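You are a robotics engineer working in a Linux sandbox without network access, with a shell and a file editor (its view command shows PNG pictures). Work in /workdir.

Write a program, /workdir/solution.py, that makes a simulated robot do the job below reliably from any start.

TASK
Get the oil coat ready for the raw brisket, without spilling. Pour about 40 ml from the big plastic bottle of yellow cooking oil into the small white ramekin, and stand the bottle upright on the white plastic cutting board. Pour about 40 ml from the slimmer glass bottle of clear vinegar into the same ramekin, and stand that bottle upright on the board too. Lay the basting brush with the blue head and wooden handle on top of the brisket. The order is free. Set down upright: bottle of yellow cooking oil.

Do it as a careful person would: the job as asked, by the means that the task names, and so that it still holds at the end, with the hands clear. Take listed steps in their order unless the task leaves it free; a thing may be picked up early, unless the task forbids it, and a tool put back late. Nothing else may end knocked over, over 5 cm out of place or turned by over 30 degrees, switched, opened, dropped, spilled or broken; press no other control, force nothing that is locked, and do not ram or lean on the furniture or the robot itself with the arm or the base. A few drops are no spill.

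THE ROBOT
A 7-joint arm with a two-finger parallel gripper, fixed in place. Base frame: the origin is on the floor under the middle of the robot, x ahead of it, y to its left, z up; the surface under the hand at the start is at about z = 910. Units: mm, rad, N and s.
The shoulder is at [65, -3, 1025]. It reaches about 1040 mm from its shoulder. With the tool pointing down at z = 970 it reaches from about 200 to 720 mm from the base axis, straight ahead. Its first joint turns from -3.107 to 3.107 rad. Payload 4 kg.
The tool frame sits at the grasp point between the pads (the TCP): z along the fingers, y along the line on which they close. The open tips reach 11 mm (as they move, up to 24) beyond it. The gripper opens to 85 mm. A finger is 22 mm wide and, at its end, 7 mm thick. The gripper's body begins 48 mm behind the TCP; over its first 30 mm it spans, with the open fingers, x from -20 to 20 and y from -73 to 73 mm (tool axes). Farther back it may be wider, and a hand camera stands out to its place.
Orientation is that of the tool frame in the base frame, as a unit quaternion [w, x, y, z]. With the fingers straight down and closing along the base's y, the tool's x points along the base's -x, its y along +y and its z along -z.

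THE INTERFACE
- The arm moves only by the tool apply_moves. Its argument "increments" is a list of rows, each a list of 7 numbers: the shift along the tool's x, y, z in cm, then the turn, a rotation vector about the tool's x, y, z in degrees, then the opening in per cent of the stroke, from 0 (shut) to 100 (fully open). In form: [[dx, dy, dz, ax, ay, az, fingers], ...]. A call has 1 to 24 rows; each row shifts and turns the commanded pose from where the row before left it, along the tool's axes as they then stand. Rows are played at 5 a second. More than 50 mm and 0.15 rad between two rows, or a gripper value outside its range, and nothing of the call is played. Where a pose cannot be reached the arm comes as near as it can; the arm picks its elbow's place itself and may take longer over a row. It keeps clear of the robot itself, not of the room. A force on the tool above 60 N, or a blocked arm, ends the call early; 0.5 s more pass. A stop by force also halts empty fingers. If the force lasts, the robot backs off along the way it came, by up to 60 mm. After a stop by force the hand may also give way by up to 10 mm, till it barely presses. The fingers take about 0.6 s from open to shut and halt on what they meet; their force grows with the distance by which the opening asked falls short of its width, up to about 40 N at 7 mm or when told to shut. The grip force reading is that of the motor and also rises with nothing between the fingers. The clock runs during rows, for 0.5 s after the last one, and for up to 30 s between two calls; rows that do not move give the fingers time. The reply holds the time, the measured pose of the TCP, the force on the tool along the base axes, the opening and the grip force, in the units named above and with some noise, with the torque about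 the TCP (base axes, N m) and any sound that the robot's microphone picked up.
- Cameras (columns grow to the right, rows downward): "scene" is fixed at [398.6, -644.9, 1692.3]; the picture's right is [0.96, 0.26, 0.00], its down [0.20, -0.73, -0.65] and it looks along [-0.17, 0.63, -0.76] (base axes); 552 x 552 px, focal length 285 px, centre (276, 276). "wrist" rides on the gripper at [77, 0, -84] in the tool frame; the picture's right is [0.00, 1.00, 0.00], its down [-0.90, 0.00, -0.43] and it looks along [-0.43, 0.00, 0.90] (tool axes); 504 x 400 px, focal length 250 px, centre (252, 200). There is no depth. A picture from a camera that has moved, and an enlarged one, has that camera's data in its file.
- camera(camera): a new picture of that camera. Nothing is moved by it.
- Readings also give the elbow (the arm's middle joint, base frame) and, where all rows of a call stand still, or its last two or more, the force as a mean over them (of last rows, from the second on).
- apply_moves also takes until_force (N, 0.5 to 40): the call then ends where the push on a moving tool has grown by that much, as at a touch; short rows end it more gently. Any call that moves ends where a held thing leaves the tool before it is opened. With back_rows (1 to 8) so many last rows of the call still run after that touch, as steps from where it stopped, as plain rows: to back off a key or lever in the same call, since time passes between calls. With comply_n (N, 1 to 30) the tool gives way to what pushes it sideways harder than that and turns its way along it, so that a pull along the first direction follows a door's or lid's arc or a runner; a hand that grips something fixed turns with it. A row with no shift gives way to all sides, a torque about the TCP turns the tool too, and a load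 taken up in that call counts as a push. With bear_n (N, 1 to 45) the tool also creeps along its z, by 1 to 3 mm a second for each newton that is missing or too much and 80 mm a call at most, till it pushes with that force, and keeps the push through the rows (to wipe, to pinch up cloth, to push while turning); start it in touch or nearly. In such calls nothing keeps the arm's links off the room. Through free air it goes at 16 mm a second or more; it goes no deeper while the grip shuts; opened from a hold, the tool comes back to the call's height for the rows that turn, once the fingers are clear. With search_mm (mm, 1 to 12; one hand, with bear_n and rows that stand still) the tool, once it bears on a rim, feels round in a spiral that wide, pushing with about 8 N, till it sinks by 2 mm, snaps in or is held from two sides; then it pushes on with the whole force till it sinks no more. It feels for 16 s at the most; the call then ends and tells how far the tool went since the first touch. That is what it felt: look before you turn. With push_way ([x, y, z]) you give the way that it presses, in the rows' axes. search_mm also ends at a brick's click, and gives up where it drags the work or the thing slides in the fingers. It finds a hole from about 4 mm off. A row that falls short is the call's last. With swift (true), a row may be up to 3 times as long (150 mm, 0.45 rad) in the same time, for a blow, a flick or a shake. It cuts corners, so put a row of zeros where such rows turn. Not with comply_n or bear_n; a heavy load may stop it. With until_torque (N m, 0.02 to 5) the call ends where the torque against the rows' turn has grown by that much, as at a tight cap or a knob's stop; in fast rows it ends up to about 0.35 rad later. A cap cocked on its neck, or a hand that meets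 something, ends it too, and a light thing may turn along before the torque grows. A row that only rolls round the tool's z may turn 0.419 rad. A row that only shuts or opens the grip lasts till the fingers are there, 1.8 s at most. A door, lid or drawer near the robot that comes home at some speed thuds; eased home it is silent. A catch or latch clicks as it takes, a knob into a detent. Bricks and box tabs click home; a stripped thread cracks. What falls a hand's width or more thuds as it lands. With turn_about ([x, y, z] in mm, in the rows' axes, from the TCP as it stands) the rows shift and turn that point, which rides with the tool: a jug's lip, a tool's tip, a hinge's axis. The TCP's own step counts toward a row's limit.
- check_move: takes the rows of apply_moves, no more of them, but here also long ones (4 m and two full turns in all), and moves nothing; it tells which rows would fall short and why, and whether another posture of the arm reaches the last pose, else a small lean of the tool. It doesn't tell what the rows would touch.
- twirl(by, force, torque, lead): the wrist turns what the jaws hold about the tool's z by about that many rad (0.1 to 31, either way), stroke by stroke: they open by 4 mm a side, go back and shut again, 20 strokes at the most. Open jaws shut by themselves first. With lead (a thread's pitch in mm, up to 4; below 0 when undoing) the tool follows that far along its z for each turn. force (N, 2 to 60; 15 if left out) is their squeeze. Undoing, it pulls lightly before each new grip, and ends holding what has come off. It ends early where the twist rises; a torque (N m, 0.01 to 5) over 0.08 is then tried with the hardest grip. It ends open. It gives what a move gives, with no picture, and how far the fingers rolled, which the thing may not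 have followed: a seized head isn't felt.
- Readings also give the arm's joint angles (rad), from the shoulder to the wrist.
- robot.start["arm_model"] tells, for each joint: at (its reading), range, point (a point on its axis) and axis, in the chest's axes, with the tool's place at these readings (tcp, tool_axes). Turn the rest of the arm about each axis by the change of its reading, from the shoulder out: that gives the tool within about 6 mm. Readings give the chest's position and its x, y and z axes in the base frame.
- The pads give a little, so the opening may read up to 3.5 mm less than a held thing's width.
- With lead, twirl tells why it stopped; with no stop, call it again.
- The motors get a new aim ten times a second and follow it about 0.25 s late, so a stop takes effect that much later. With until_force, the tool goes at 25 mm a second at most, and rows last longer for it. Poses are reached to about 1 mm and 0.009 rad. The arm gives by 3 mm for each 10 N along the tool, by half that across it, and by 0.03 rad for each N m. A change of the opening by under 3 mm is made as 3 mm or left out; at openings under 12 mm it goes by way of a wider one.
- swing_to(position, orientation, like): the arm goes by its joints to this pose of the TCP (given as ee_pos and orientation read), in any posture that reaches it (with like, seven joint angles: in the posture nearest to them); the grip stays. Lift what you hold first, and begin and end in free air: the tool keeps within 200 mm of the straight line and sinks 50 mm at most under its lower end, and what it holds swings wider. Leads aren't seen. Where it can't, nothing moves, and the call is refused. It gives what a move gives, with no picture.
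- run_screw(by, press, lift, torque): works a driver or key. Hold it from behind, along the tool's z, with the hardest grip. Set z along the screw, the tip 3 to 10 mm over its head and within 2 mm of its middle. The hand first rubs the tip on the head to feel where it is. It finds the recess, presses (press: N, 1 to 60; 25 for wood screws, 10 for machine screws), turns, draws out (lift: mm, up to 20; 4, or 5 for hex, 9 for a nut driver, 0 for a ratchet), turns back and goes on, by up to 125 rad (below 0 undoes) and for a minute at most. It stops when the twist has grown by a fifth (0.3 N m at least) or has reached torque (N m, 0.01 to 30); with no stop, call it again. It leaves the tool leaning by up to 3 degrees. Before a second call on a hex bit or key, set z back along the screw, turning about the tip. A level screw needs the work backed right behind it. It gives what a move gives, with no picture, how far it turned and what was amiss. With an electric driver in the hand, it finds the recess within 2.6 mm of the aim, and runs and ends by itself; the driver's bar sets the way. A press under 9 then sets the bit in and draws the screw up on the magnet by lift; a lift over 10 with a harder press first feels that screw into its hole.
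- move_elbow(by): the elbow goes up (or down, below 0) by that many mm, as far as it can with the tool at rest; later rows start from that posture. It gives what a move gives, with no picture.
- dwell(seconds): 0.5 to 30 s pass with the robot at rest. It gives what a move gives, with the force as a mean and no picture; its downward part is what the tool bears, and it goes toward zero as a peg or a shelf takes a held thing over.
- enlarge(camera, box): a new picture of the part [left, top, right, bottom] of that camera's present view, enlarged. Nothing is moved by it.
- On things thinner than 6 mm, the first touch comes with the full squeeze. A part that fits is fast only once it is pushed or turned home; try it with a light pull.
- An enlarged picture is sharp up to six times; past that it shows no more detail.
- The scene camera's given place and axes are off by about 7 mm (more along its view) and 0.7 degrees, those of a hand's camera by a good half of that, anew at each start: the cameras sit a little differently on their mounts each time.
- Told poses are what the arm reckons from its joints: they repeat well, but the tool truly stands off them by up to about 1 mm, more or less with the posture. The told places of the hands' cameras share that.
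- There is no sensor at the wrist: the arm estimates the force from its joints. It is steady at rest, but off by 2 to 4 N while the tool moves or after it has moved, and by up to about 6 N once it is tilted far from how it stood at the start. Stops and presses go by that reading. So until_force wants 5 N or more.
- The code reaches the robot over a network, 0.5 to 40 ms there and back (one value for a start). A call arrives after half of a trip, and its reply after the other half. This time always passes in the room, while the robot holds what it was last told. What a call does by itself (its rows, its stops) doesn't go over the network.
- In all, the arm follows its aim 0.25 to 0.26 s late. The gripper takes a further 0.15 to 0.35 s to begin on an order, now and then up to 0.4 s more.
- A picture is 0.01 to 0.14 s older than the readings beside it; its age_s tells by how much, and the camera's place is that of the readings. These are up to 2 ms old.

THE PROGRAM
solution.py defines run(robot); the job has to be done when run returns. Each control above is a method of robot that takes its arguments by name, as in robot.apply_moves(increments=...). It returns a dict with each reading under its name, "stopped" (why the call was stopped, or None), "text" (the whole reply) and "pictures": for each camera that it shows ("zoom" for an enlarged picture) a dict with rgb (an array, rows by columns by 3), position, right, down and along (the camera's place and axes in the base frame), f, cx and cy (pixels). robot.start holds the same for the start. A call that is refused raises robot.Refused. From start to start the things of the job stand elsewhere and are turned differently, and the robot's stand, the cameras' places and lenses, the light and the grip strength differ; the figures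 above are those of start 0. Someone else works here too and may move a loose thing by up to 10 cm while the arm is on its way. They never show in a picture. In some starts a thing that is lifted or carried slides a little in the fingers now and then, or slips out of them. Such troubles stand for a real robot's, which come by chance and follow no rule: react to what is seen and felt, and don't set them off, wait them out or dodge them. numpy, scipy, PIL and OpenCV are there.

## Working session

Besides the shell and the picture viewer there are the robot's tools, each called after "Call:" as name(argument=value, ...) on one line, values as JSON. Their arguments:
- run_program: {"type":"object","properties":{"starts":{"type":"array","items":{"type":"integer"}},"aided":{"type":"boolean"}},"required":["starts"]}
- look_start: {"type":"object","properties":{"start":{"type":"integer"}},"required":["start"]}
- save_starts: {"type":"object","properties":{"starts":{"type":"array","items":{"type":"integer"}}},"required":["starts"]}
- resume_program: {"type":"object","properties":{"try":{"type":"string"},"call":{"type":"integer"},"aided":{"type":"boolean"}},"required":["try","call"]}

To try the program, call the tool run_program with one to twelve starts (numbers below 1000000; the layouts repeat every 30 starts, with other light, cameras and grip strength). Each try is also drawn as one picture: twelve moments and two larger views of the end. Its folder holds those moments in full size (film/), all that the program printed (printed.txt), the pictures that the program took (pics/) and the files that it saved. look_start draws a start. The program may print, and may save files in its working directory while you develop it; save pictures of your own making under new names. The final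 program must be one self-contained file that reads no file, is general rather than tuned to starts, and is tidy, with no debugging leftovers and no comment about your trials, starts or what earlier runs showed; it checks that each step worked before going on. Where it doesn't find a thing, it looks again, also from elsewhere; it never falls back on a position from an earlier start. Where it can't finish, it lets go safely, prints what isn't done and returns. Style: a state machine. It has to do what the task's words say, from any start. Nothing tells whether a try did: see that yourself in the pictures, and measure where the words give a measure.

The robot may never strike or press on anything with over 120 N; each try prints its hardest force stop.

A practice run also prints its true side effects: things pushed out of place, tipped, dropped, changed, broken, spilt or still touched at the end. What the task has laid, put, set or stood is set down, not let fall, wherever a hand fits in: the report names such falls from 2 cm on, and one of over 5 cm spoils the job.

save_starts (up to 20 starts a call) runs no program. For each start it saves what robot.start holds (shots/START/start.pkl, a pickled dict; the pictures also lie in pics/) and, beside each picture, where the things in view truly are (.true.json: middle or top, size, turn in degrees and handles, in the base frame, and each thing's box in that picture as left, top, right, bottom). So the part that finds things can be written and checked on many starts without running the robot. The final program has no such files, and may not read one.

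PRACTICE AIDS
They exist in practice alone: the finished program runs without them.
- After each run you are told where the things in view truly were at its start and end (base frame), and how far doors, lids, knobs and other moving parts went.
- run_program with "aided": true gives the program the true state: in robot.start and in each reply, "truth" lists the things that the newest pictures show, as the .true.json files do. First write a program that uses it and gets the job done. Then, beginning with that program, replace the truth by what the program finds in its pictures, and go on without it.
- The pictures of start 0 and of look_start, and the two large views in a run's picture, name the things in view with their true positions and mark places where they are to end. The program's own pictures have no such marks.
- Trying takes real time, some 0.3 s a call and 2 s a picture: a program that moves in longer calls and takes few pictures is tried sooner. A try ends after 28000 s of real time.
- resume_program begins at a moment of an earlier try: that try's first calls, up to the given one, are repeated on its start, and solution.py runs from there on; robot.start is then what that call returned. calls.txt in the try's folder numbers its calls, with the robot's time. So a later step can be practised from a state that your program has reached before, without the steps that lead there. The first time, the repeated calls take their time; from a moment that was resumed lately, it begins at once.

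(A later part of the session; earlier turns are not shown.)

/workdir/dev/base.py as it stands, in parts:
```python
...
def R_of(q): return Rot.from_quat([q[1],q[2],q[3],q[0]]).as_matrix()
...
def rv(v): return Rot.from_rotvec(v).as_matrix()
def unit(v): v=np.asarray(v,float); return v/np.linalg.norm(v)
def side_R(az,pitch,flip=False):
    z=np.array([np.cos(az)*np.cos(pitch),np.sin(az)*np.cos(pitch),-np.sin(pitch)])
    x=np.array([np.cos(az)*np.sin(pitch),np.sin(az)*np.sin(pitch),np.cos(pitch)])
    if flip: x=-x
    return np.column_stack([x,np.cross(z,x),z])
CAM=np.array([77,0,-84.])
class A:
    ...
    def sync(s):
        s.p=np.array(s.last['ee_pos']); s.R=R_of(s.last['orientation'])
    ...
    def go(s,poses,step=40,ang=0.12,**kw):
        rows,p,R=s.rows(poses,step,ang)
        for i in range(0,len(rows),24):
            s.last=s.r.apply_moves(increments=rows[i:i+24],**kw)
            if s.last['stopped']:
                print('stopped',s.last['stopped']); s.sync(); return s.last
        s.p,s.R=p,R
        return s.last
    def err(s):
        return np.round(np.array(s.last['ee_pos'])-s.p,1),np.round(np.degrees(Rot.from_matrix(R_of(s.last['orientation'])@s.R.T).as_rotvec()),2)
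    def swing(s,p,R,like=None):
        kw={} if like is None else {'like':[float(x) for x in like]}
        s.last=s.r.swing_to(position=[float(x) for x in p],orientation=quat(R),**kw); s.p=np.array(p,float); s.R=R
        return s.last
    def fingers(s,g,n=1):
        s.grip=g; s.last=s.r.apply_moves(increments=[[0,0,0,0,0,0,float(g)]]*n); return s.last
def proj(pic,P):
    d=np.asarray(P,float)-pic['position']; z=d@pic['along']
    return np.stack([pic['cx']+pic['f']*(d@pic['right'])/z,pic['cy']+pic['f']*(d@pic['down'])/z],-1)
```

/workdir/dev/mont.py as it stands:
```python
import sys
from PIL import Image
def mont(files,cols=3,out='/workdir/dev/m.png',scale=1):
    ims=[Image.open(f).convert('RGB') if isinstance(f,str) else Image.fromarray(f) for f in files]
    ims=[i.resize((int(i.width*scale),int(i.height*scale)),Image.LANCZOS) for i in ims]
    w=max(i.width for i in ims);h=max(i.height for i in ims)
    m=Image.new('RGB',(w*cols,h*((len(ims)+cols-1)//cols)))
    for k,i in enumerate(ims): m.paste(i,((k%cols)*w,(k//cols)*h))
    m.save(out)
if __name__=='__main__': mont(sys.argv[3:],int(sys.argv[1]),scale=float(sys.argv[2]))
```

View /workdir/dev/m.png

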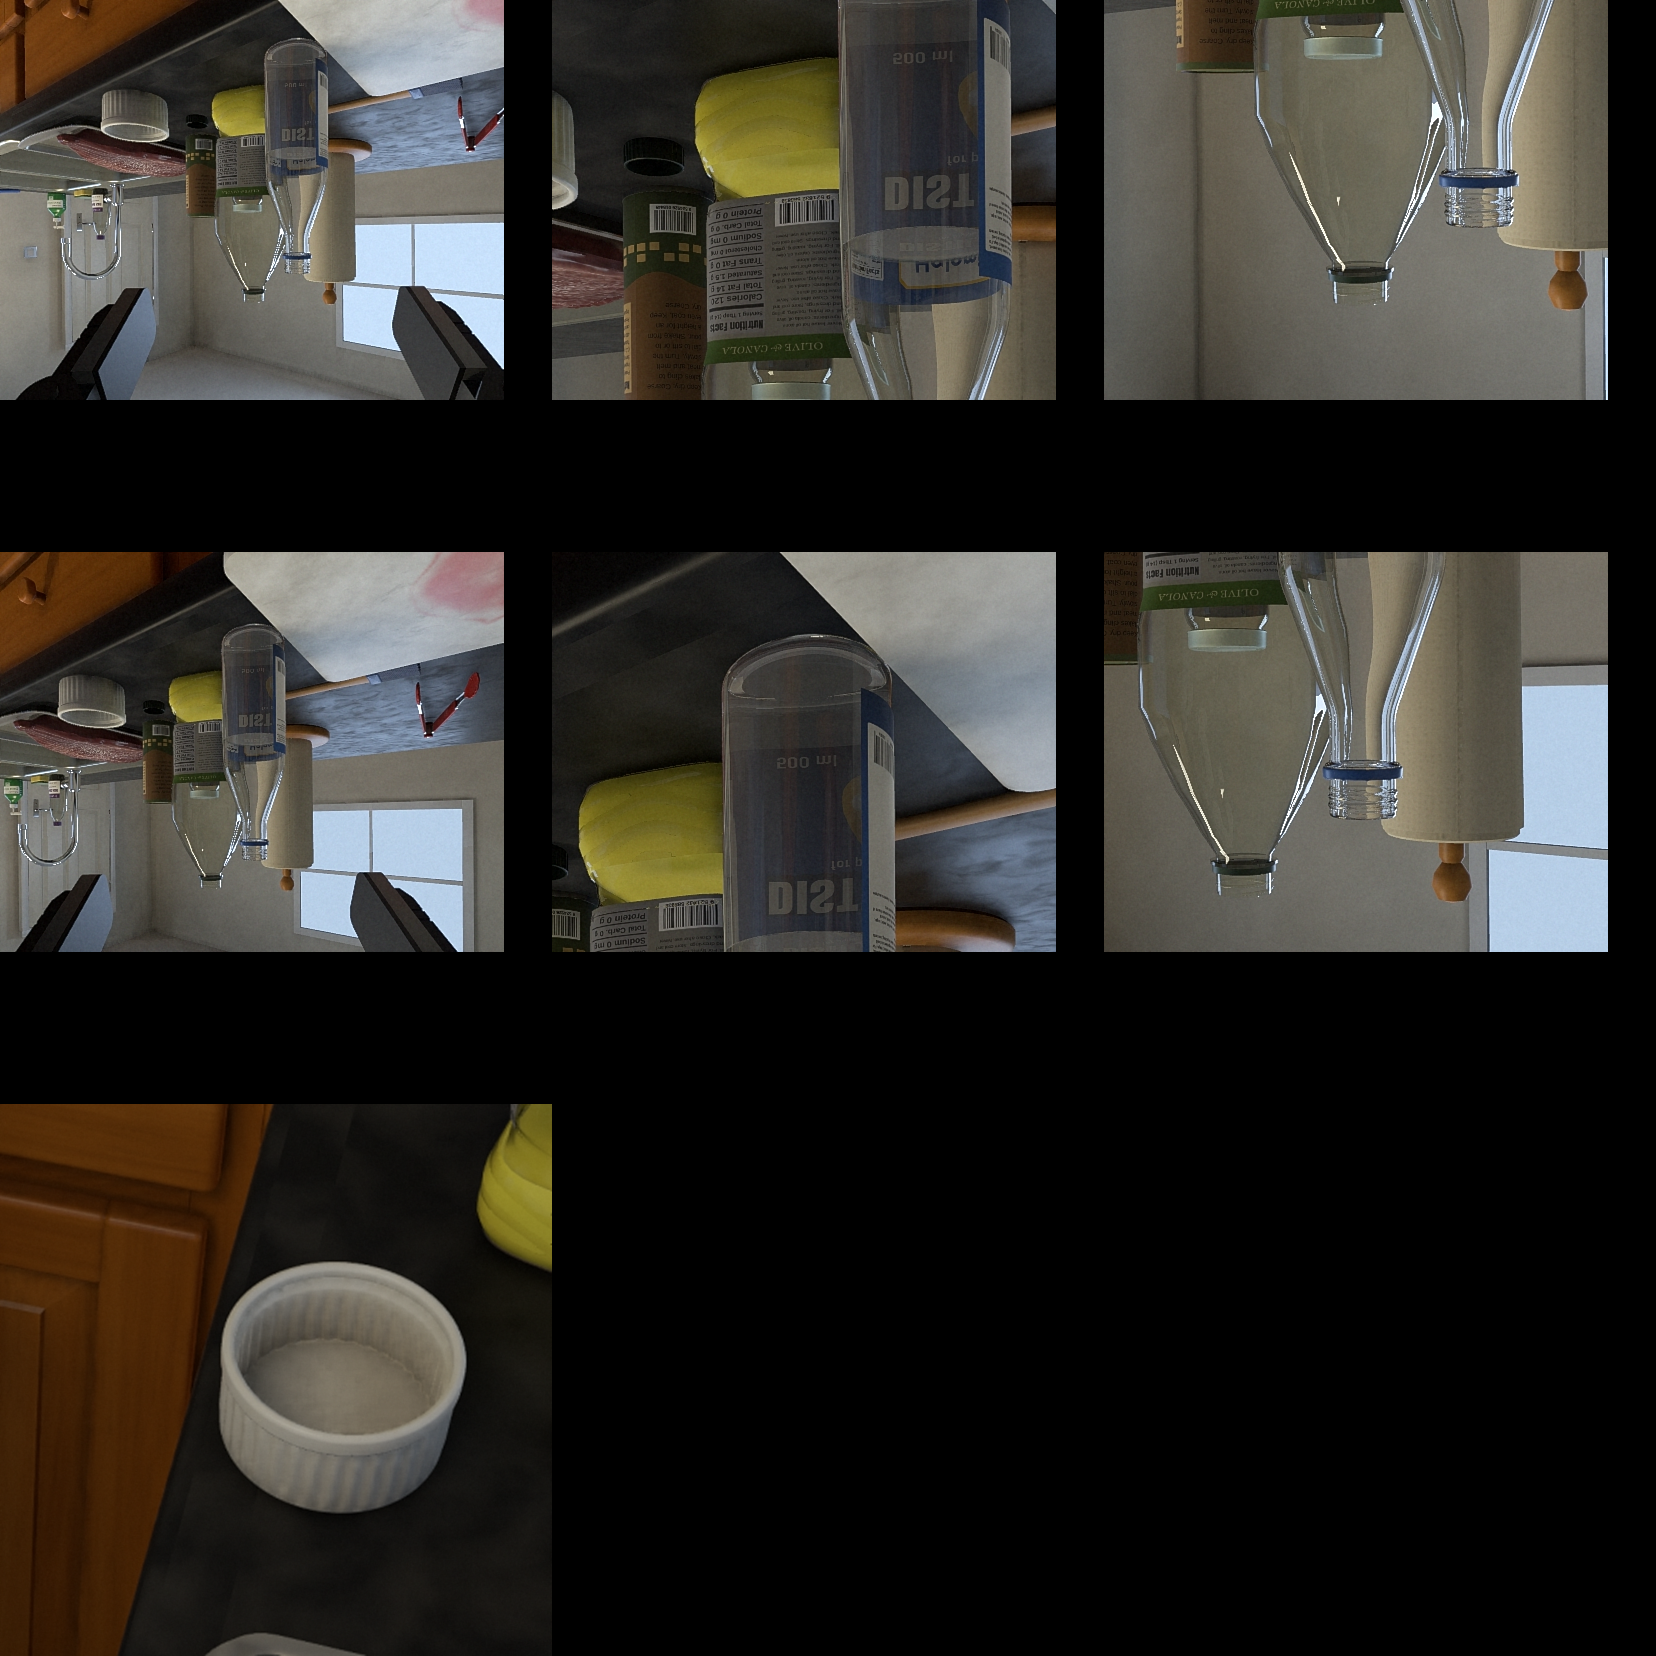

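```bash
cd /workdir; cat > dev/kin.py <<'E'
def skew(a): return np.array([[0,-a[2],a[1]],[a[2],0,-a[0]],[-a[1],a[0],0.]])
def logR(R):
    return Rot.from_matrix(R).as_rotvec()
class Kin:
    def __init__(s,start):
        m=start['arm_model']; C=np.array(start['chest axes']).T; o=np.array(start['chest position'])
        s.at=np.array(m['at']); s.lo,s.hi=np.array(m['range']).T
        s.pt=np.array(m['point'])@C.T+o; s.ax=np.array(m['axis'])@C.T; s.ax/=np.linalg.norm(s.ax,axis=1)[:,None]
        s.tcp=C@np.array(m['tcp'])+o; s.R0=Rot.from_matrix(C@np.array(m['tool_axes']).T).as_matrix()
        s.K=np.array([skew(a) for a in s.ax]); s.K2=s.K@s.K
    def fk(s,q):
        q=np.atleast_2d(q); n=len(q); d=q-s.at
        R=np.broadcast_to(np.eye(3),(n,3,3)); t=np.zeros((n,3)); P=np.empty((n,7,3)); Ax=np.empty((n,7,3))
        for i in range(7):
            P[:,i]=R@s.pt[i]+t; Ax[:,i]=R@s.ax[i]
            R=R@(np.eye(3)+np.sin(d[:,i])[:,None,None]*s.K[i]+(1-np.cos(d[:,i]))[:,None,None]*s.K2[i])
            t=P[:,i]-R@s.pt[i]
        return R@s.tcp+t,R@s.R0,P,Ax
    def ik(s,p,R,q,iters=30,margin=0.0):
        q=np.array(np.atleast_2d(q),float)
        for it in range(iters):
            c,Rc,P,Ax=s.fk(q)
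            e=np.concatenate([(p-c)/300,logR(R@Rc.transpose(0,2,1))],1)
            J=np.concatenate([np.cross(Ax,c[:,None]-P)/300,Ax],2).transpose(0,2,1)
            dq=(J.transpose(0,2,1)@np.linalg.solve(J@J.transpose(0,2,1)+1e-3*np.eye(6),e[...,None]))[...,0]
            dq*=np.minimum(1,0.4/(np.abs(dq).max(1,keepdims=True)+1e-9))
            q=np.clip(q+dq,s.lo+margin,s.hi-margin)
        c,Rc,P,Ax=s.fk(q)
        return q,np.linalg.norm(p-c,axis=1)+300*np.linalg.norm(logR(R@Rc.transpose(0,2,1)),axis=1),P
    def best(s,p,R,q0=None,n=200):
        rng=np.random.default_rng(0)
        q=rng.uniform(s.lo,s.hi,(n,7))*0.8; q[:,1]=np.abs(q[:,1])*0.7
        q,e,P=s.ik(np.asarray(p,float),R,q,60,0.1)
        mg=np.minimum(q-s.lo,s.hi-q).min(1)
        cost=np.where(e<1,-P[:,3,2]/200-2*np.minimum(mg,0.4)+(0 if q0 is None else 0.15*np.abs(q-q0).sum(1)),1e9)
        i=cost.argmin()
        return (q[i] if cost[i]<1e8 else None)
E
cat > dev/t.py <<'E'
exec(open('dev/base.py').read()); exec(open('dev/kin.py').read())
import pickle
np.set_printoptions(precision=3,suppress=True,linewidth=150)
for n in (0,5):
    st=pickle.load(open(f'shots/{n}/start.pkl','rb')); k=Kin(st)
    c,R,P,Ax=k.fk(np.zeros(7)); print(c,R,P,Ax)
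print(k.fk([2.306, 0.84, 1.108, 1.26, 0.351, 1.806, 1.328])[0])
E
python3 dev/t.py
cat dev/base.py dev/kin.py > solution.py; cat >> solution.py <<'E'
def run(robot):
    a=A(robot); k=Kin(robot.start)
    T={t['name']:t for t in robot.start['truth']}
    r=a.go([(a.p+[0,0,60],a.R)])
    o=np.array(T['bottle of cooking oil']['centre']); 
    R=side_R(np.radians(-14),np.radians(25),True)
    a.swing([200,330,1250],R)
    def view(az,d,z,tgt):
        az=np.radians(az); R=side_R(az,np.radians(25.5),True)
        c=np.array([tgt[0]-d*np.cos(az),tgt[1]-d*np.sin(az),z]); p=c-R@CAM
        r=a.go([(p,R)]); print(a.err(),r['joint angles'],r['elbow'],[x for x in r if 'reach' in x]); a.sync()
        robot.dwell(seconds=0.5)
        pic=robot.camera(camera='wrist')['pictures']['wrist']
        for zz in (960,1050,1140):
            u,v=proj(pic,[tgt[0],tgt[1],zz]); h=55
            robot.enlarge(camera='wrist',box=[int(max(0,u-h*1.26)),int(max(0,v-h)),int(min(504,u+h*1.26)),int(min(400,v+h))])
    view(-14,270,1060,o)
    view(0,250,1060,o)
    view(-14,220,1060,T['bottle of vinegar']['centre'])
E
```

```text
[[  59.978    1.211 2069.34 ]] [[[-1. -0.  0.]
  [ 0. -1.  0.]
  [ 0.  0.  1.]]] [[[  60.      -0.1    896.3  ]
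  [  60.016   -5.471 1024.7  ]
  [  60.008  -11.832 1235.083]
  [  59.97    -5.526 1445.507]
  [  59.983    0.885 1653.95 ]
  [  59.969    1.073 1759.839]
  [  59.978    1.248 1927.339]]] [[[ 0.  0.  1.]
  [ 0.  1.  0.]
  [ 0.  0. -1.]
  [ 0.  1. -0.]
  [ 0. -0. -1.]
  [ 0.  1. -0.]
  [-0. -0. -1.]]]
[[  60.14     1.542 2069.272]] [[[-1.  0. -0.]
  [-0. -1. -0.]
  [-0. -0.  1.]]] [[[  60.2      0.124  896.3  ]
  [  60.23    -5.267 1024.7  ]
  [  60.173  -11.617 1235.109]
  [  60.212   -5.253 1445.425]
  [  60.241    1.124 1653.916]
  [  60.19     1.328 1759.772]
  [  60.168    1.508 1927.172]]] [[[ 0.  0.  1.]
  [-0.  1.  0.]
  [-0.  0. -1.]
  [-0.  1.  0.]
  [-0. -0. -1.]
  [-0.  1.  0.]
  [ 0.  0. -1.]]]
[[ 169.286  380.086 1130.079]]
```

Call:
run_program(starts=[0], aided=true)

```text
start 0: the program ran to its end; ended at 14 s after 20 calls; force stops 0; side effects: none; picture: runs/004_start0/film.png
truly, at the start (base frame, mm): bottle of cooking oil middle [455.0, 155.0, 1053.0], turned -104.0 degrees; rub bowl middle [366.0, 14.0, 933.0], turned 98.0 degrees; meat board top [400.0, 490.0, 921.0], turned 90.0 degrees; bottle of vinegar middle [390.0, 263.0, 1026.0], turned 90.0 degrees; basting brush middle [550.0, 300.0, 916.0], turned 90.0 degrees; raw beef brisket middle [535.0, -221.0, 932.0]; plastic board middle [400.0, 490.0, 915.0], turned 90.0 degrees; green oil cap middle [467.0, 32.0, 916.0], turned 90.0 degrees
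truly, at the end (base frame, mm): bottle of cooking oil middle [455.0, 155.0, 1053.0], turned -104.0 degrees; rub bowl middle [366.0, 14.0, 933.0], turned 98.0 degrees; bottle of vinegar middle [390.0, 263.0, 1026.0], turned 90.0 degrees; basting brush middle [550.0, 300.0, 916.0], turned 90.0 degrees; raw beef brisket middle [535.0, -221.0, 932.0]; plastic board middle [400.0, 490.0, 915.0], turned 90.0 degrees; green oil cap middle [467.0, 32.0, 916.0], turned 90.0 degrees; salt dial middle [549.0, -42.0, 1066.0], turned to 0.0 degrees (shut -90.0, open 120.0); used paper towel middle [611.0, 63.0, 923.0], its own corners [[566.0, 149.0, 911.0], [554.0, 71.0, 938.0], [664.0, 61.0, 936.0], [681.0, 102.0, 910.0]], 61% lying open; salt canister middle [550.0, -40.0, 989.0], turned 90.0 degrees
truly, parts that move: salt dial turns from -90 (shut) to 120 (open) degrees: 0 at the start, 0 to 0 on the way, 0 at the end
(array([-0. ,  0. , -0.1]), array([ 0.05, -0.07, -0.09])) [2.676, 1.136, 2.154, 2.272, -0.192, 0.721, 2.382] [-275.7, 186.1, 1197.0] []
(array([-15.4,  39.1,  -0. ]), array([  0.16,   0.1 , -14.02])) [2.676, 1.134, 2.155, 2.272, -0.192, 0.723, 2.382] [-276.0, 186.1, 1198.1] ['out of reach, approached as far as the arm can']
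(array([-0.3,  0.3, -0.6]), array([-0.01, -0.06,  0.01])) [2.578, 1.215, 2.002, 2.005, -0.267, 0.932, 2.265] [-266.9, 224.1, 1166.0] []
```

```bash
cd /workdir; cat > dev/rect.py <<'E'
exec(open('/workdir/dev/base.py').read())
import json,glob,sys
from PIL import Image
def load(f):
    p=json.load(open(f[:-4]+'.json')); p={k:(np.array(v) if isinstance(v,list) else v) for k,v in p.items()}
    p['rgb']=np.array(Image.open(f).convert('RGB')); return p
def rect(pics,xy,half=60,z0=895,z1=1210,s=4):
    d=np.r_[np.array(xy)-pics[0]['position'][:2],0]; d=unit(d); e=np.cross(d,[0,0,1])
    U,Z=np.meshgrid(np.arange(-half,half,1/s),np.arange(z1,z0,-1/s))
    P=np.r_[xy,0]+U[...,None]*e+Z[...,None]*np.array([0,0,1.])
    out=np.zeros(U.shape+(3,),np.uint8)
    for p in pics:
        uv=(proj(p,P)-0.5).astype(np.float32); h,w=p['rgb'].shape[:2]
        ok=(uv[...,0]>0)&(uv[...,0]<w-1)&(uv[...,1]>0)&(uv[...,1]<h-1)
        out[ok]=cv2.remap(p['rgb'],uv[...,0],uv[...,1],cv2.INTER_LINEAR)[ok]
    out=(255*(out/255.)**0.7).astype(np.uint8)
    for z in range(910,z1,10):
        y=int((z1-z)*s); cv2.line(out,(0,y),(12,y),(255,0,0),1)
        if (z-910)%20==0: cv2.putText(out,str(z-910),(14,y+4),0,0.4,(255,255,0))
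    for u in range(-50,51,10):
        for y in range(0,out.shape[0],40): cv2.line(out,(int((u+half)*s),y),(int((u+half)*s),y+3),(255,0,0),1)
    return out
E
python3 - <<'E'
exec(open('/workdir/dev/rect.py').read())
from dev.mont import mont
f=sorted(glob.glob('runs/004_start0/pics/*.png'));print([x.split('/')[-1] for x in f])
z=[load(x) for x in f if 'zoom' in x]; w=[load(x) for x in f if 'wrist' in x]
mont([rect([w[1]]+z[0:3],[455,155]),rect([w[3]]+z[6:9],[390,263]),rect([w[3]]+z[6:9],[455,155])],3)
E
```

```text
['000_scene.png', '000_wrist.png', '006_wrist.png', '007_zoom.png', '008_zoom.png', '009_zoom.png', '012_wrist.png', '013_zoom.png', '014_zoom.png', '015_zoom.png', '019_wrist.png', '020_zoom.png', '021_zoom.png', '022_zoom.png']
```

View /workdir/dev/m.png

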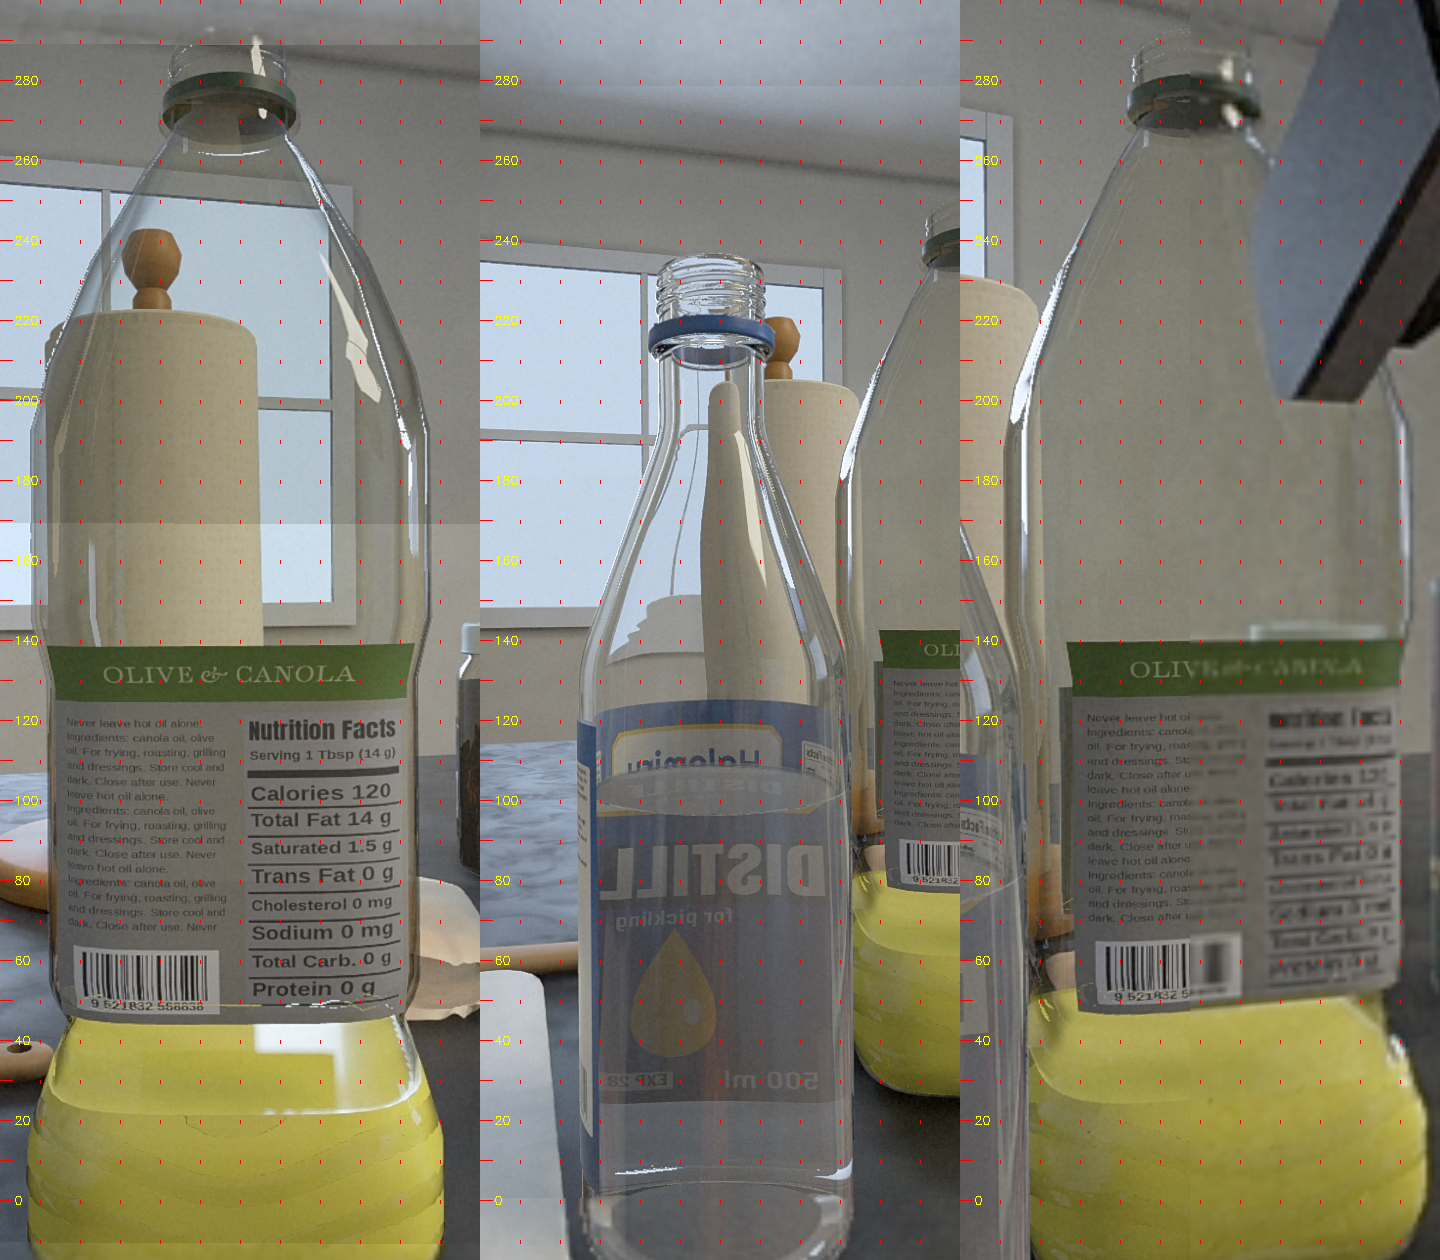

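```bash
cd /workdir; cat dev/base.py dev/kin.py > solution.py; cat >> solution.py <<'E'
def run(robot):
    a=A(robot); k=Kin(robot.start)
    T={t['name']:t for t in robot.start['truth']}
    r=a.go([(a.p+[0,0,80],a.R)]); r=a.go([(a.p+[-100,0,0],a.R)])
    o=np.array(T['bottle of cooking oil']['centre']); 
    def view(az,d,z,tgt,pitch=25.5,flip=True):
        az=np.radians(az); R=side_R(az,np.radians(pitch),flip)
        c=np.array([tgt[0]-d*np.cos(az),tgt[1]-d*np.sin(az),z]); p=c-R@CAM
        q=k.best(p,R,np.array(a.last['joint angles'])); print(q)
        try: r=a.swing(p,R,q)
        except robot.Refused as e: print(e); return
        print(a.err(),r['joint angles'],r['elbow'],[x for x in r if 'reach' in x]); a.sync()
        robot.dwell(seconds=0.5)
        pic=robot.camera(camera='wrist')['pictures']['wrist']
        for zz in (1010,):
            u,v=proj(pic,[tgt[0],tgt[1],zz]); h=85
            robot.enlarge(camera='wrist',box=[int(max(0,u-h*1.26)),int(max(0,v-h)),int(min(504,u+h*1.26)),int(min(400,v+h))])
    view(1,260,1030,o)
    view(-15,260,1030,o)
    view(-30,300,1040,o)
E
```

```text
(no output)
```

Call:
run_program(starts=[27], aided=true)

```text
start 27: the program ran to its end; ended at 11 s after 11 calls; force stops 0; side effects: none; picture: runs/005_start27/film.png
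truly, at the start (base frame, mm): bottle of cooking oil middle [484.0, 160.0, 1053.0], turned 1.0 degrees; rub bowl middle [416.0, 22.0, 933.0], turned 119.0 degrees; meat board top [450.0, 490.0, 921.0], turned 90.0 degrees; bottle of vinegar middle [440.0, 263.0, 1026.0], turned 90.0 degrees; basting brush middle [600.0, 300.0, 916.0], turned 90.0 degrees; raw beef brisket middle [585.0, -221.0, 932.0]; plastic board middle [450.0, 490.0, 915.0], turned 90.0 degrees; green oil cap middle [517.0, 32.0, 916.0], turned 90.0 degrees; salt dial middle [599.0, -41.0, 1066.0], turned to 0.0 degrees (shut -90.0, open 120.0)
truly, at the end (base frame, mm): bottle of cooking oil middle [484.0, 160.0, 1053.0], turned 1.0 degrees; rub bowl middle [416.0, 22.0, 933.0], turned 119.0 degrees; bottle of vinegar middle [440.0, 263.0, 1026.0], turned 90.0 degrees; basting brush middle [600.0, 300.0, 916.0], turned 90.0 degrees; raw beef brisket middle [585.0, -221.0, 932.0]; plastic board middle [450.0, 490.0, 915.0], turned 90.0 degrees; green oil cap middle [517.0, 32.0, 916.0], turned 90.0 degrees; salt dial middle [599.0, -41.0, 1066.0], turned to 0.0 degrees (shut -90.0, open 120.0); used paper towel middle [661.0, 64.0, 923.0], its own corners [[616.0, 150.0, 911.0], [604.0, 71.0, 938.0], [714.0, 62.0, 936.0], [731.0, 102.0, 910.0]], 61% lying open; salt canister middle [600.0, -40.0, 989.0], turned 90.0 degrees
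truly, parts that move: salt dial turns from -90 (shut) to 120 (open) degrees: 0 at the start, 0 to 0 on the way, 0 at the end
None
it found no way there; nothing moved
[ 1.1092713   0.20721833 -0.49223599  2.2670372   1.14109668  1.46666058
  0.63643907]
(array([ 0.2, -0.2, -0. ]), array([ 0.2 ,  0.27, -0.11])) [1.11, 0.202, -0.487, 2.265, 1.14, 1.461, 0.642] [102.2, 70.0, 1438.0] []
[ 1.39988143  0.39809159 -0.16792542  1.89713064  0.95696937  1.65180364
  0.69262245]
(array([-0.2,  0.1, -0. ]), array([ 0.06, -0.23,  0.06])) [1.382, 0.4, -0.194, 1.899, 0.963, 1.66, 0.681] [95.9, 159.0, 1413.0] []
```

```bash
cd /workdir; python3 - <<'E'
exec(open('/workdir/dev/rect.py').read())
from dev.mont import mont
f=sorted(glob.glob('runs/005_start27/pics/*.png'));print([x.split('/')[-1] for x in f])
z=[load(x) for x in f if 'zoom' in x]; w=[load(x) for x in f if 'wrist' in x][1:]
mont([rect([a,b],[484,160],half=65,z1=1110) for a,b in zip(w,z)],3)
E
```

```text
['000_scene.png', '000_wrist.png', '007_wrist.png', '008_zoom.png', '011_wrist.png', '012_zoom.png']
```

View /workdir/dev/m.png

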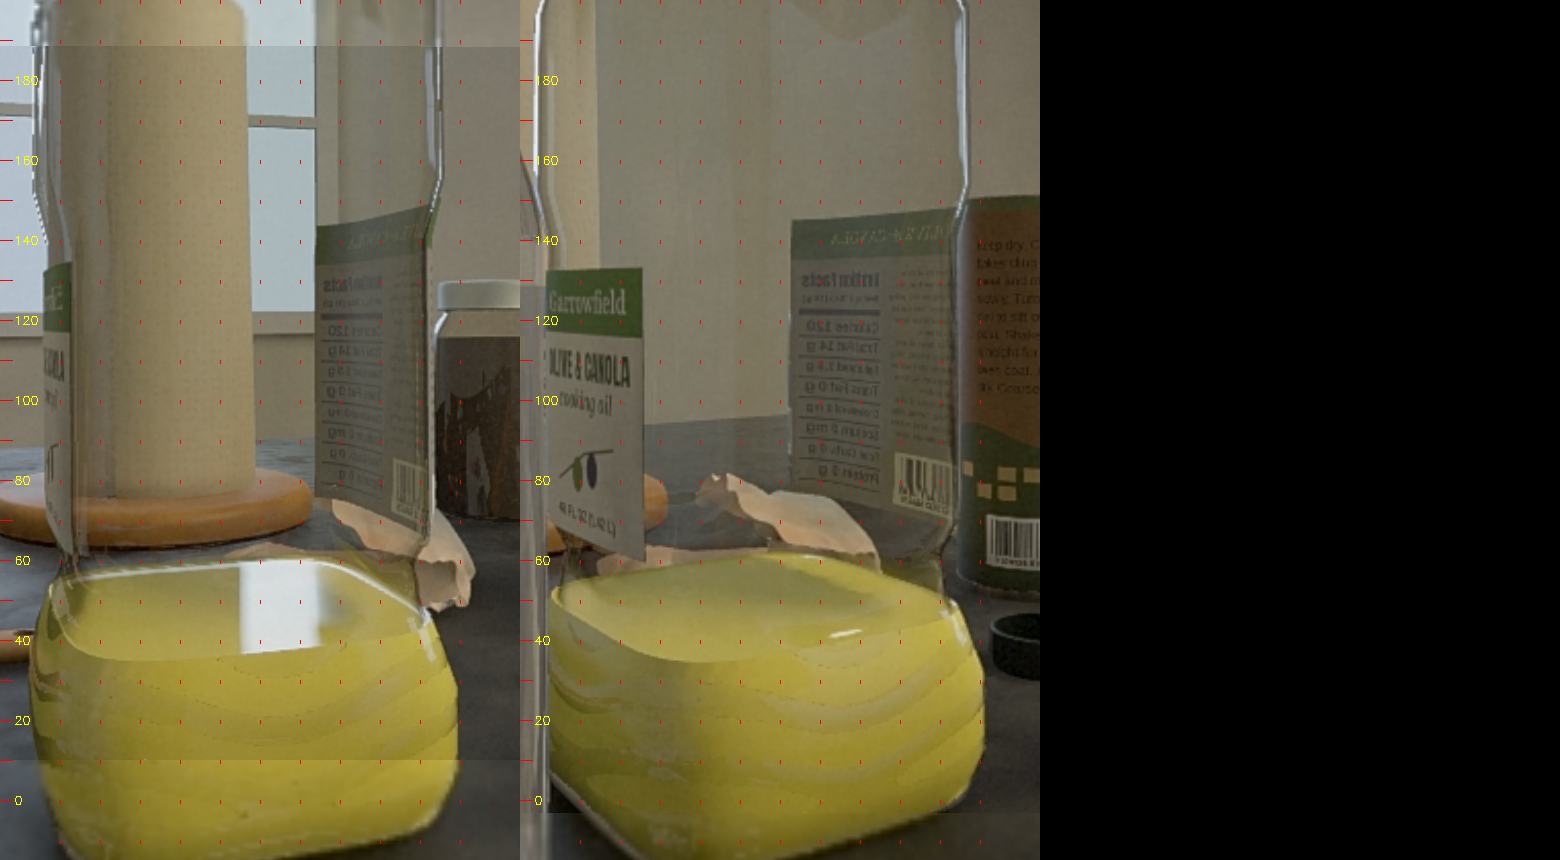

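```bash
cd /workdir; cat dev/base.py dev/kin.py > solution.py; cat >> solution.py <<'E'
np.set_printoptions(precision=2,suppress=True,linewidth=150)
def run(robot):
    a=A(robot); k=Kin(robot.start)
    T={t['name']:t for t in robot.start['truth']}
    def show(tag,r=None):
        r=r or a.last
        print(tag,r['t'],*a.err(),'F',r.get('mean force',r['force']),'T',r['torque'],'gap',r['finger_gap'],r['gripper_force'],r['stopped'] or '',[x for x in r if 'reach' in x or 'sound' in x or 'heard' in x])
    def tr(cam='wrist'):
        r=robot.camera(camera=cam)
        print([(t['centre'],t['yaw'],t['tilt']) for t in r['truth'] if 'cooking' in t['name']])
    r=a.go([(a.p+[0,0,60],a.R)])
    o=np.array(T['bottle of cooking oil']['centre']); o[2]=910+105
    az=np.radians(76); R=side_R(az,0); d=R[:,2]
    a.go([(np.array([300,0,1270.]),a.R)])
    q=k.best(o-130*d,R,np.array(a.last['joint angles'])); print(q)
    p=o-130*d+[0,0,100]; q2=k.ik(p,R,q)[0][0]
    a.swing(p,R,q2); show('swing')
    a.go([(o-130*d,R)]); show('down'); tr()
    a.go([(o-70*d,R)]); show('70'); tr()
    for s in (50,40,30,20,10):
        a.go([(o-s*d,R)],step=5); show(s); tr()
    a.fingers(0,4); show('shut'); tr()
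    show('dw',robot.dwell(seconds=3))
    a.go([(a.p+[0,0,30],R)],step=10); show('lift'); tr()
    show('dw',robot.dwell(seconds=3))
    a.go([(a.p+[0,0,30],R)],step=10); show('lift'); 
    show('dw',robot.dwell(seconds=3))
    a.go([(a.p+[0,0,-30],R)],step=10); show('down'); 
    show('dw',robot.dwell(seconds=3))
    a.go([(a.p+[0,0,30],R)],step=10); show('lift'); 
    show('dw',robot.dwell(seconds=3)); tr('scene')
    print(a.last['joint angles'])
E
cat > dev/last.sh <<'E'
d=$(ls -d /workdir/runs/* | tail -1); echo $d; cat $d/printed.txt
E
```

```text
(no output)
```

Call:
run_program(starts=[0], aided=true)

```text
start 0: the program ran to its end; ended at 41 s after 30 calls; force stops 0; side effects: oil is still touched; picture: runs/006_start0/film.png
truly, at the start (base frame, mm): bottle of cooking oil middle [455.0, 155.0, 1053.0], turned -104.0 degrees; rub bowl middle [366.0, 14.0, 933.0], turned 98.0 degrees; meat board top [400.0, 490.0, 921.0], turned 90.0 degrees; bottle of vinegar middle [390.0, 263.0, 1026.0], turned 90.0 degrees; basting brush middle [550.0, 300.0, 916.0], turned 90.0 degrees; raw beef brisket middle [535.0, -221.0, 932.0]; plastic board middle [400.0, 490.0, 915.0], turned 90.0 degrees; green oil cap middle [467.0, 32.0, 916.0], turned 90.0 degrees
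truly, at the end (base frame, mm): bottle of cooking oil middle [459.0, 171.0, 1112.0], turned -105.0 degrees; rub bowl middle [366.0, 14.0, 933.0], turned 98.0 degrees; bottle of vinegar middle [390.0, 263.0, 1026.0], turned 90.0 degrees; basting brush middle [550.0, 300.0, 916.0], turned 90.0 degrees; raw beef brisket middle [535.0, -221.0, 932.0]; green oil cap middle [467.0, 32.0, 916.0], turned 90.0 degrees; salt dial middle [549.0, -42.0, 1066.0], turned to 0.0 degrees (shut -90.0, open 120.0); salt canister middle [550.0, -40.0, 989.0], turned 90.0 degrees; used paper towel middle [611.0, 63.0, 923.0], its own corners [[566.0, 149.0, 911.0], [554.0, 71.0, 938.0], [664.0, 61.0, 936.0], [681.0, 102.0, 910.0]], 61% lying open; roll of paper towels middle [792.0, 120.0, 1069.0], turned 90.0 degrees; paper towel on the roll middle [791.0, 92.0, 1066.0], its own corners [[867.0, 129.0, 930.0], [887.0, 108.0, 1200.0], [743.0, 148.0, 1201.0], [743.0, 148.0, 930.0]], 5% lying open; wooden towel holder middle [792.0, 120.0, 1089.0], turned 115.0 degrees; pepper lid middle [747.0, -84.0, 1039.0], turned 55.0 degrees; plastic board middle [400.0, 490.0, 915.0], turned 90.0 degrees; jar of black pepper middle [747.0, -84.0, 977.0], turned 55.0 degrees; grey baking sheet middle [517.0, -228.0, 919.0], turned 89.0 degrees
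truly, parts that move: salt dial turns from -90 (shut) to 120 (open) degrees: 0 at the start, 0 to 0 on the way, 0 at the end; utensil drawer slides from 0 (shut) to 385 (open) mm: 0 at the start, 0 to 0 on the way, 0 at the end
[-1.13  0.9  -0.54  2.02 -0.94  1.38  2.68]
swing 8.8 [-0.2 -0.8  0. ] [ 0.    0.   -0.12] F [1.0, -1.3, 0.5] T [0.05, -0.08, 0.12] gap 85.2 0.1  []
down 9.9 [ 0.2  0.2 -0.8] [ 0.39 -0.11  0.04] F [3.0, -1.9, 0.7] T [-0.15, -0.15, 0.4] gap 85.2 0.0  []
[([455.0, 155.0, 1053.0], -104.0, 0)]
70 10.9 [ 0.   0.  -0.4] [-0.    0.    0.11] F [2.3, -2.5, 1.3] T [-0.04, -0.08, 0.32] gap 85.2 0.0  []
[([455.0, 155.0, 1053.0], -104.0, 0)]
50 12.4 [-0.1  0.2 -0.1] [-0.    0.    0.11] F [2.7, -2.0, -0.3] T [0.16, -0.13, 0.37] gap 85.2 0.0  []
[([455.0, 155.0, 1053.0], -104.0, 0)]
40 13.4 [-0.2  0.1 -0.1] [ 0.    0.   -0.02] F [2.9, -1.0, 0.5] T [0.04, -0.1, 0.43] gap 85.2 0.1  []
[([455.0, 155.0, 1053.0], -104.0, 0)]
30 14.6 [-0.4 -0.2  0.2] [ 0.    0.   -0.02] F [3.0, -3.3, 0.3] T [0.22, 0.08, 0.54] gap 85.2 0.0  []
[([455.0, 155.0, 1053.0], -104.0, 0)]
20 15.5 [ 0.  -0.2  0.1] [ 0.    0.   -0.02] F [2.3, -2.0, 0.2] T [0.13, -0.11, 0.25] gap 85.2 0.5  []
[([456.0, 160.0, 1053.0], -105.0, 0)]
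10 16.7 [ 0.1 -0.3 -0.3] [ 0.05 -0.06 -0.07] F [3.9, -2.0, 0.8] T [0.1, -0.23, 0.43] gap 85.7 1.3  []
[([459.0, 169.0, 1053.0], -105.0, 0)]
shut 18.4 [-0.1 -0.7 -0.2] [ 0.15 -0.19 -0.07] F [2.79, -2.13, 0.78] T [0.09, -0.22, 0.3] gap 82.3 37.9  []
[([459.0, 170.0, 1053.0], -105.0, 0)]
dw 21.9 [-0.1 -0.7 -0.2] [ 0.15 -0.19 -0.07] F [2.17, -2.26, 0.77] T [0.08, -0.22, 0.31] gap 82.3 37.7  []
lift 23.1 [-0.1  0.1  0.1] [ 0.    0.   -0.12] F [2.4, -0.9, -3.6] T [0.03, -0.03, 0.2] gap 82.3 37.8  []
[([459.0, 170.0, 1083.0], -105.0, 0)]
dw 26.6 [-0.1  0.1  0.1] [ 0.    0.   -0.12] F [2.4, -0.92, -3.54] T [0.02, -0.02, 0.2] gap 82.3 37.5  []
lift 27.8 [-0.3 -0.2  0.2] [ 0.    0.   -0.12] F [2.3, -1.1, -4.0] T [0.18, -0.13, 0.33] gap 82.3 37.5  []
dw 31.3 [-0.3 -0.2  0.2] [ 0.    0.   -0.12] F [2.58, -0.92, -3.83] T [0.14, -0.12, 0.36] gap 82.3 37.6  []
down 32.4 [-0.1 -0.2  0.2] [ 0.    0.   -0.12] F [2.0, -1.2, -3.6] T [-0.03, -0.1, 0.25] gap 82.3 37.6  []
dw 35.9 [-0.1 -0.2  0.2] [ 0.    0.   -0.12] F [1.85, -1.43, -2.48] T [-0.19, -0.02, 0.2] gap 82.3 38.2  []
lift 37.0 [-0.2 -0.3 -0.2] [-0.05  0.06 -0.07] F [1.8, -1.8, -3.6] T [0.05, -0.06, 0.24] gap 82.3 37.8  []
dw 40.6 [-0.2 -0.3 -0.2] [-0.05  0.06 -0.07] F [1.81, -1.73, -3.55] T [0.06, -0.07, 0.25] gap 82.3 38.2  []
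[([459.0, 171.0, 1112.0], -105.0, 0)]
[-0.96, 0.757, -0.716, 2.152, -1.243, 1.203, 2.677]
```

```bash
cd /workdir; ls runs/006_start0/pics/*.png runs/006_start0/film; python3 dev/mont.py 3 1 $(ls runs/006_start0/pics/*wrist.png | sed -n '2p;3p;6p;8p;9p') $(ls runs/006_start0/pics/*scene.png | tail -1)
```

```text
runs/006_start0/pics/000_scene.png
runs/006_start0/pics/000_wrist.png
runs/006_start0/pics/006_wrist.png
runs/006_start0/pics/008_wrist.png
runs/006_start0/pics/010_wrist.png
runs/006_start0/pics/012_wrist.png
runs/006_start0/pics/015_wrist.png
runs/006_start0/pics/017_wrist.png
runs/006_start0/pics/019_wrist.png
runs/006_start0/pics/021_wrist.png
runs/006_start0/pics/025_wrist.png
runs/006_start0/pics/035_scene.png

runs/006_start0/film:
00_0s.png
01_9s.png
02_9s.png
03_15s.png
04_22s.png
05_22s.png
06_28s.png
07_28s.png
08_36s.png
09_41s.png
10_41s.png
11_41s.png
```

View /workdir/dev/m.png

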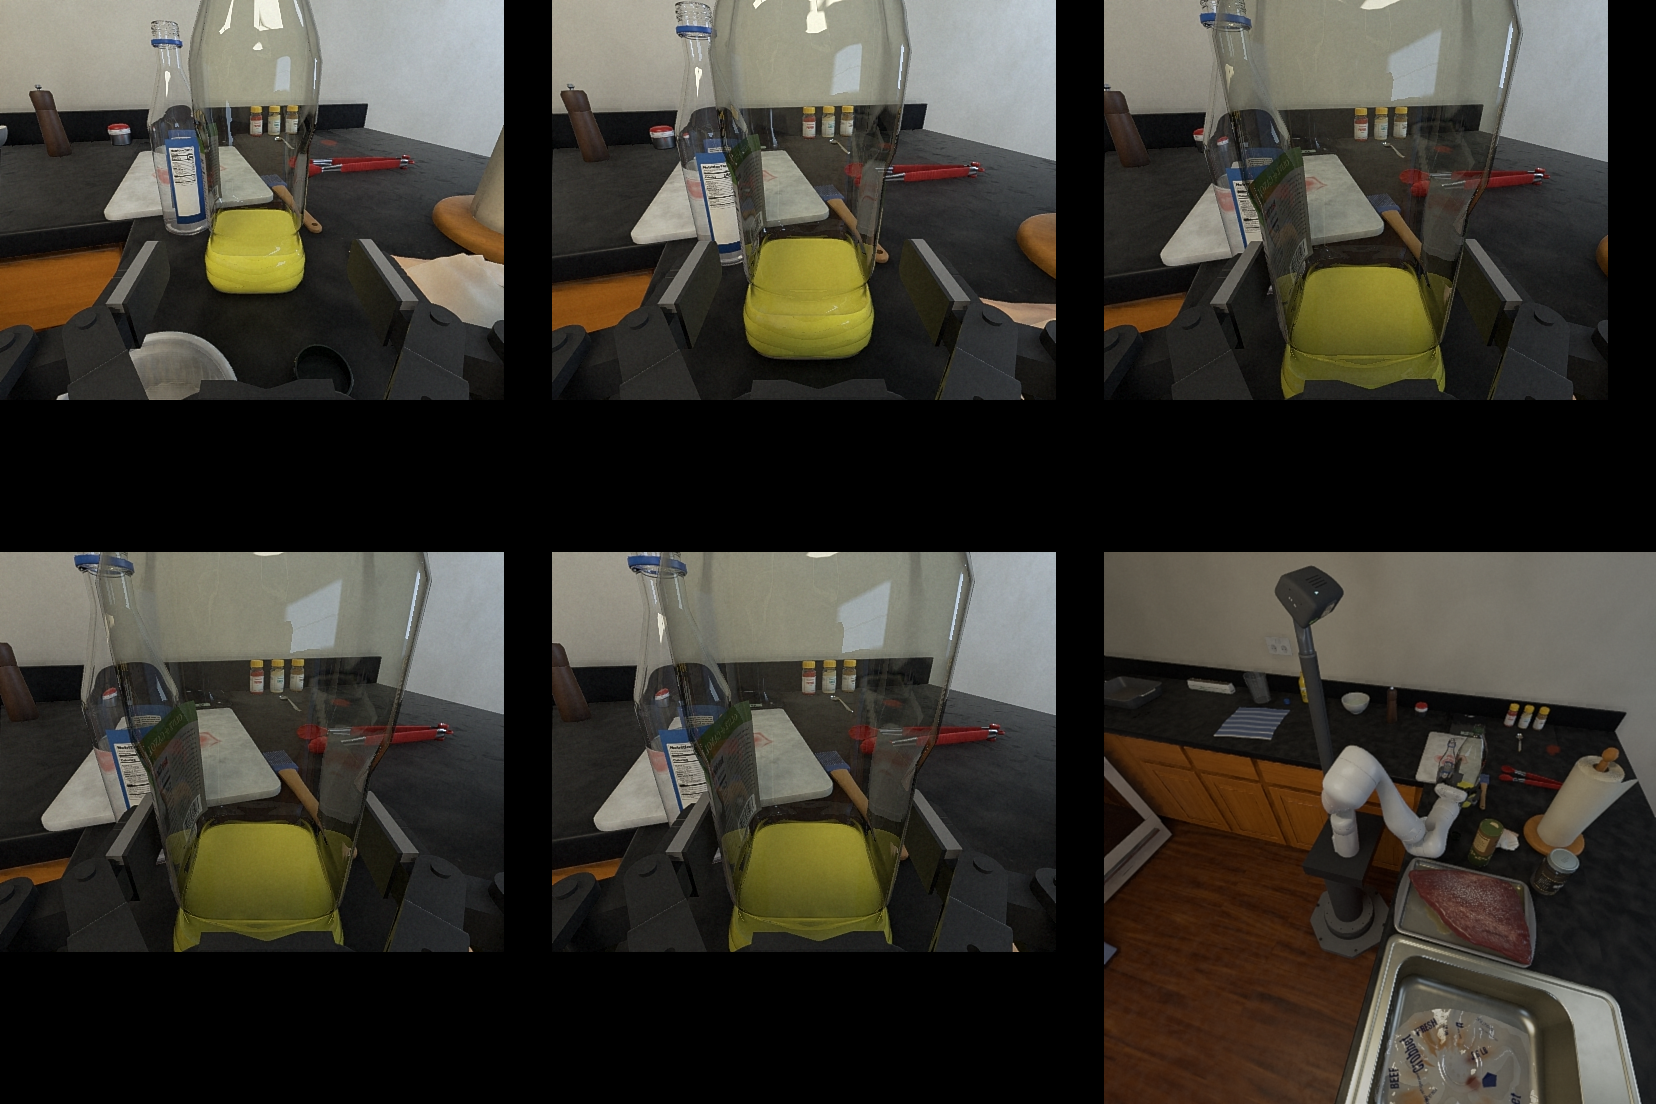

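```bash
cd /workdir; cat dev/base.py dev/kin.py > solution.py; cat >> solution.py <<'E'
np.set_printoptions(precision=1,suppress=True,linewidth=150)
def run(robot):
    a=A(robot); k=Kin(robot.start)
    T={t['name']:t for t in robot.start['truth']}
    def show(tag,r=None):
        r=r or a.last
        print(tag,r['t'],'F',r.get('mean force',r['force']),'T',r['torque'],'gap',r['finger_gap'],r['gripper_force'],r['stopped'] or '',[x for x in r if 'reach' in x or 'sound' in x or 'heard' in x],end=' ')
    def tr(cam='scene'):
        r=robot.camera(camera=cam)
        t=[t for t in r['truth'] if 'cooking' in t['name']][0]
        print('in tool',R_of(r['orientation']).T@(np.array(t['centre'])-r['ee_pos']) if 'ee_pos' in r else R_of(a.last['orientation']).T@(np.array(t['centre'])-a.last['ee_pos']),t['yaw'],t['tilt'])
        return np.array(t['centre'])
    r=a.go([(a.p+[0,0,60],a.R)])
    o=np.array(T['bottle of cooking oil']['centre'])
    az=np.radians(60); R=side_R(az,0); d=R[:,2]
    a.go([(np.array([300,0,1270.]),a.R)])
    first=True
    for h in (273,266,255,235):
        o[2]=910+h; print('h',h)
        if first:
            q=k.best(o-100*d,R,np.array(a.last['joint angles'])); print(q)
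            a.swing(o-100*d,R,q); first=False
        a.go([(o-60*d,R),(o,R)],step=20)
        a.fingers(0,4); show('shut'); tr()
        a.go([(o+[0,0,20],R)],step=10); show('lift'); tr()
        robot.camera(camera='wrist')
        a.go([(o+[0,0,70],R)],step=20)
        for t in (30,60,70):
            a.go([(a.p,R@rv([0,0,np.radians(-t)]))],ang=0.07); show(t); tr()
        show('dw',robot.dwell(seconds=10)); tr(); robot.camera(camera='wrist')
        a.go([(a.p,R)],ang=0.07); show('up'); c=tr()
        a.go([(a.p-[0,0,c[2]-1053+0.5],R)],step=10); show('down'); tr()
        a.fingers(100,4); show('open'); o=tr()
        a.go([(a.p-60*d,R)])
E
```

```text
(no output)
```

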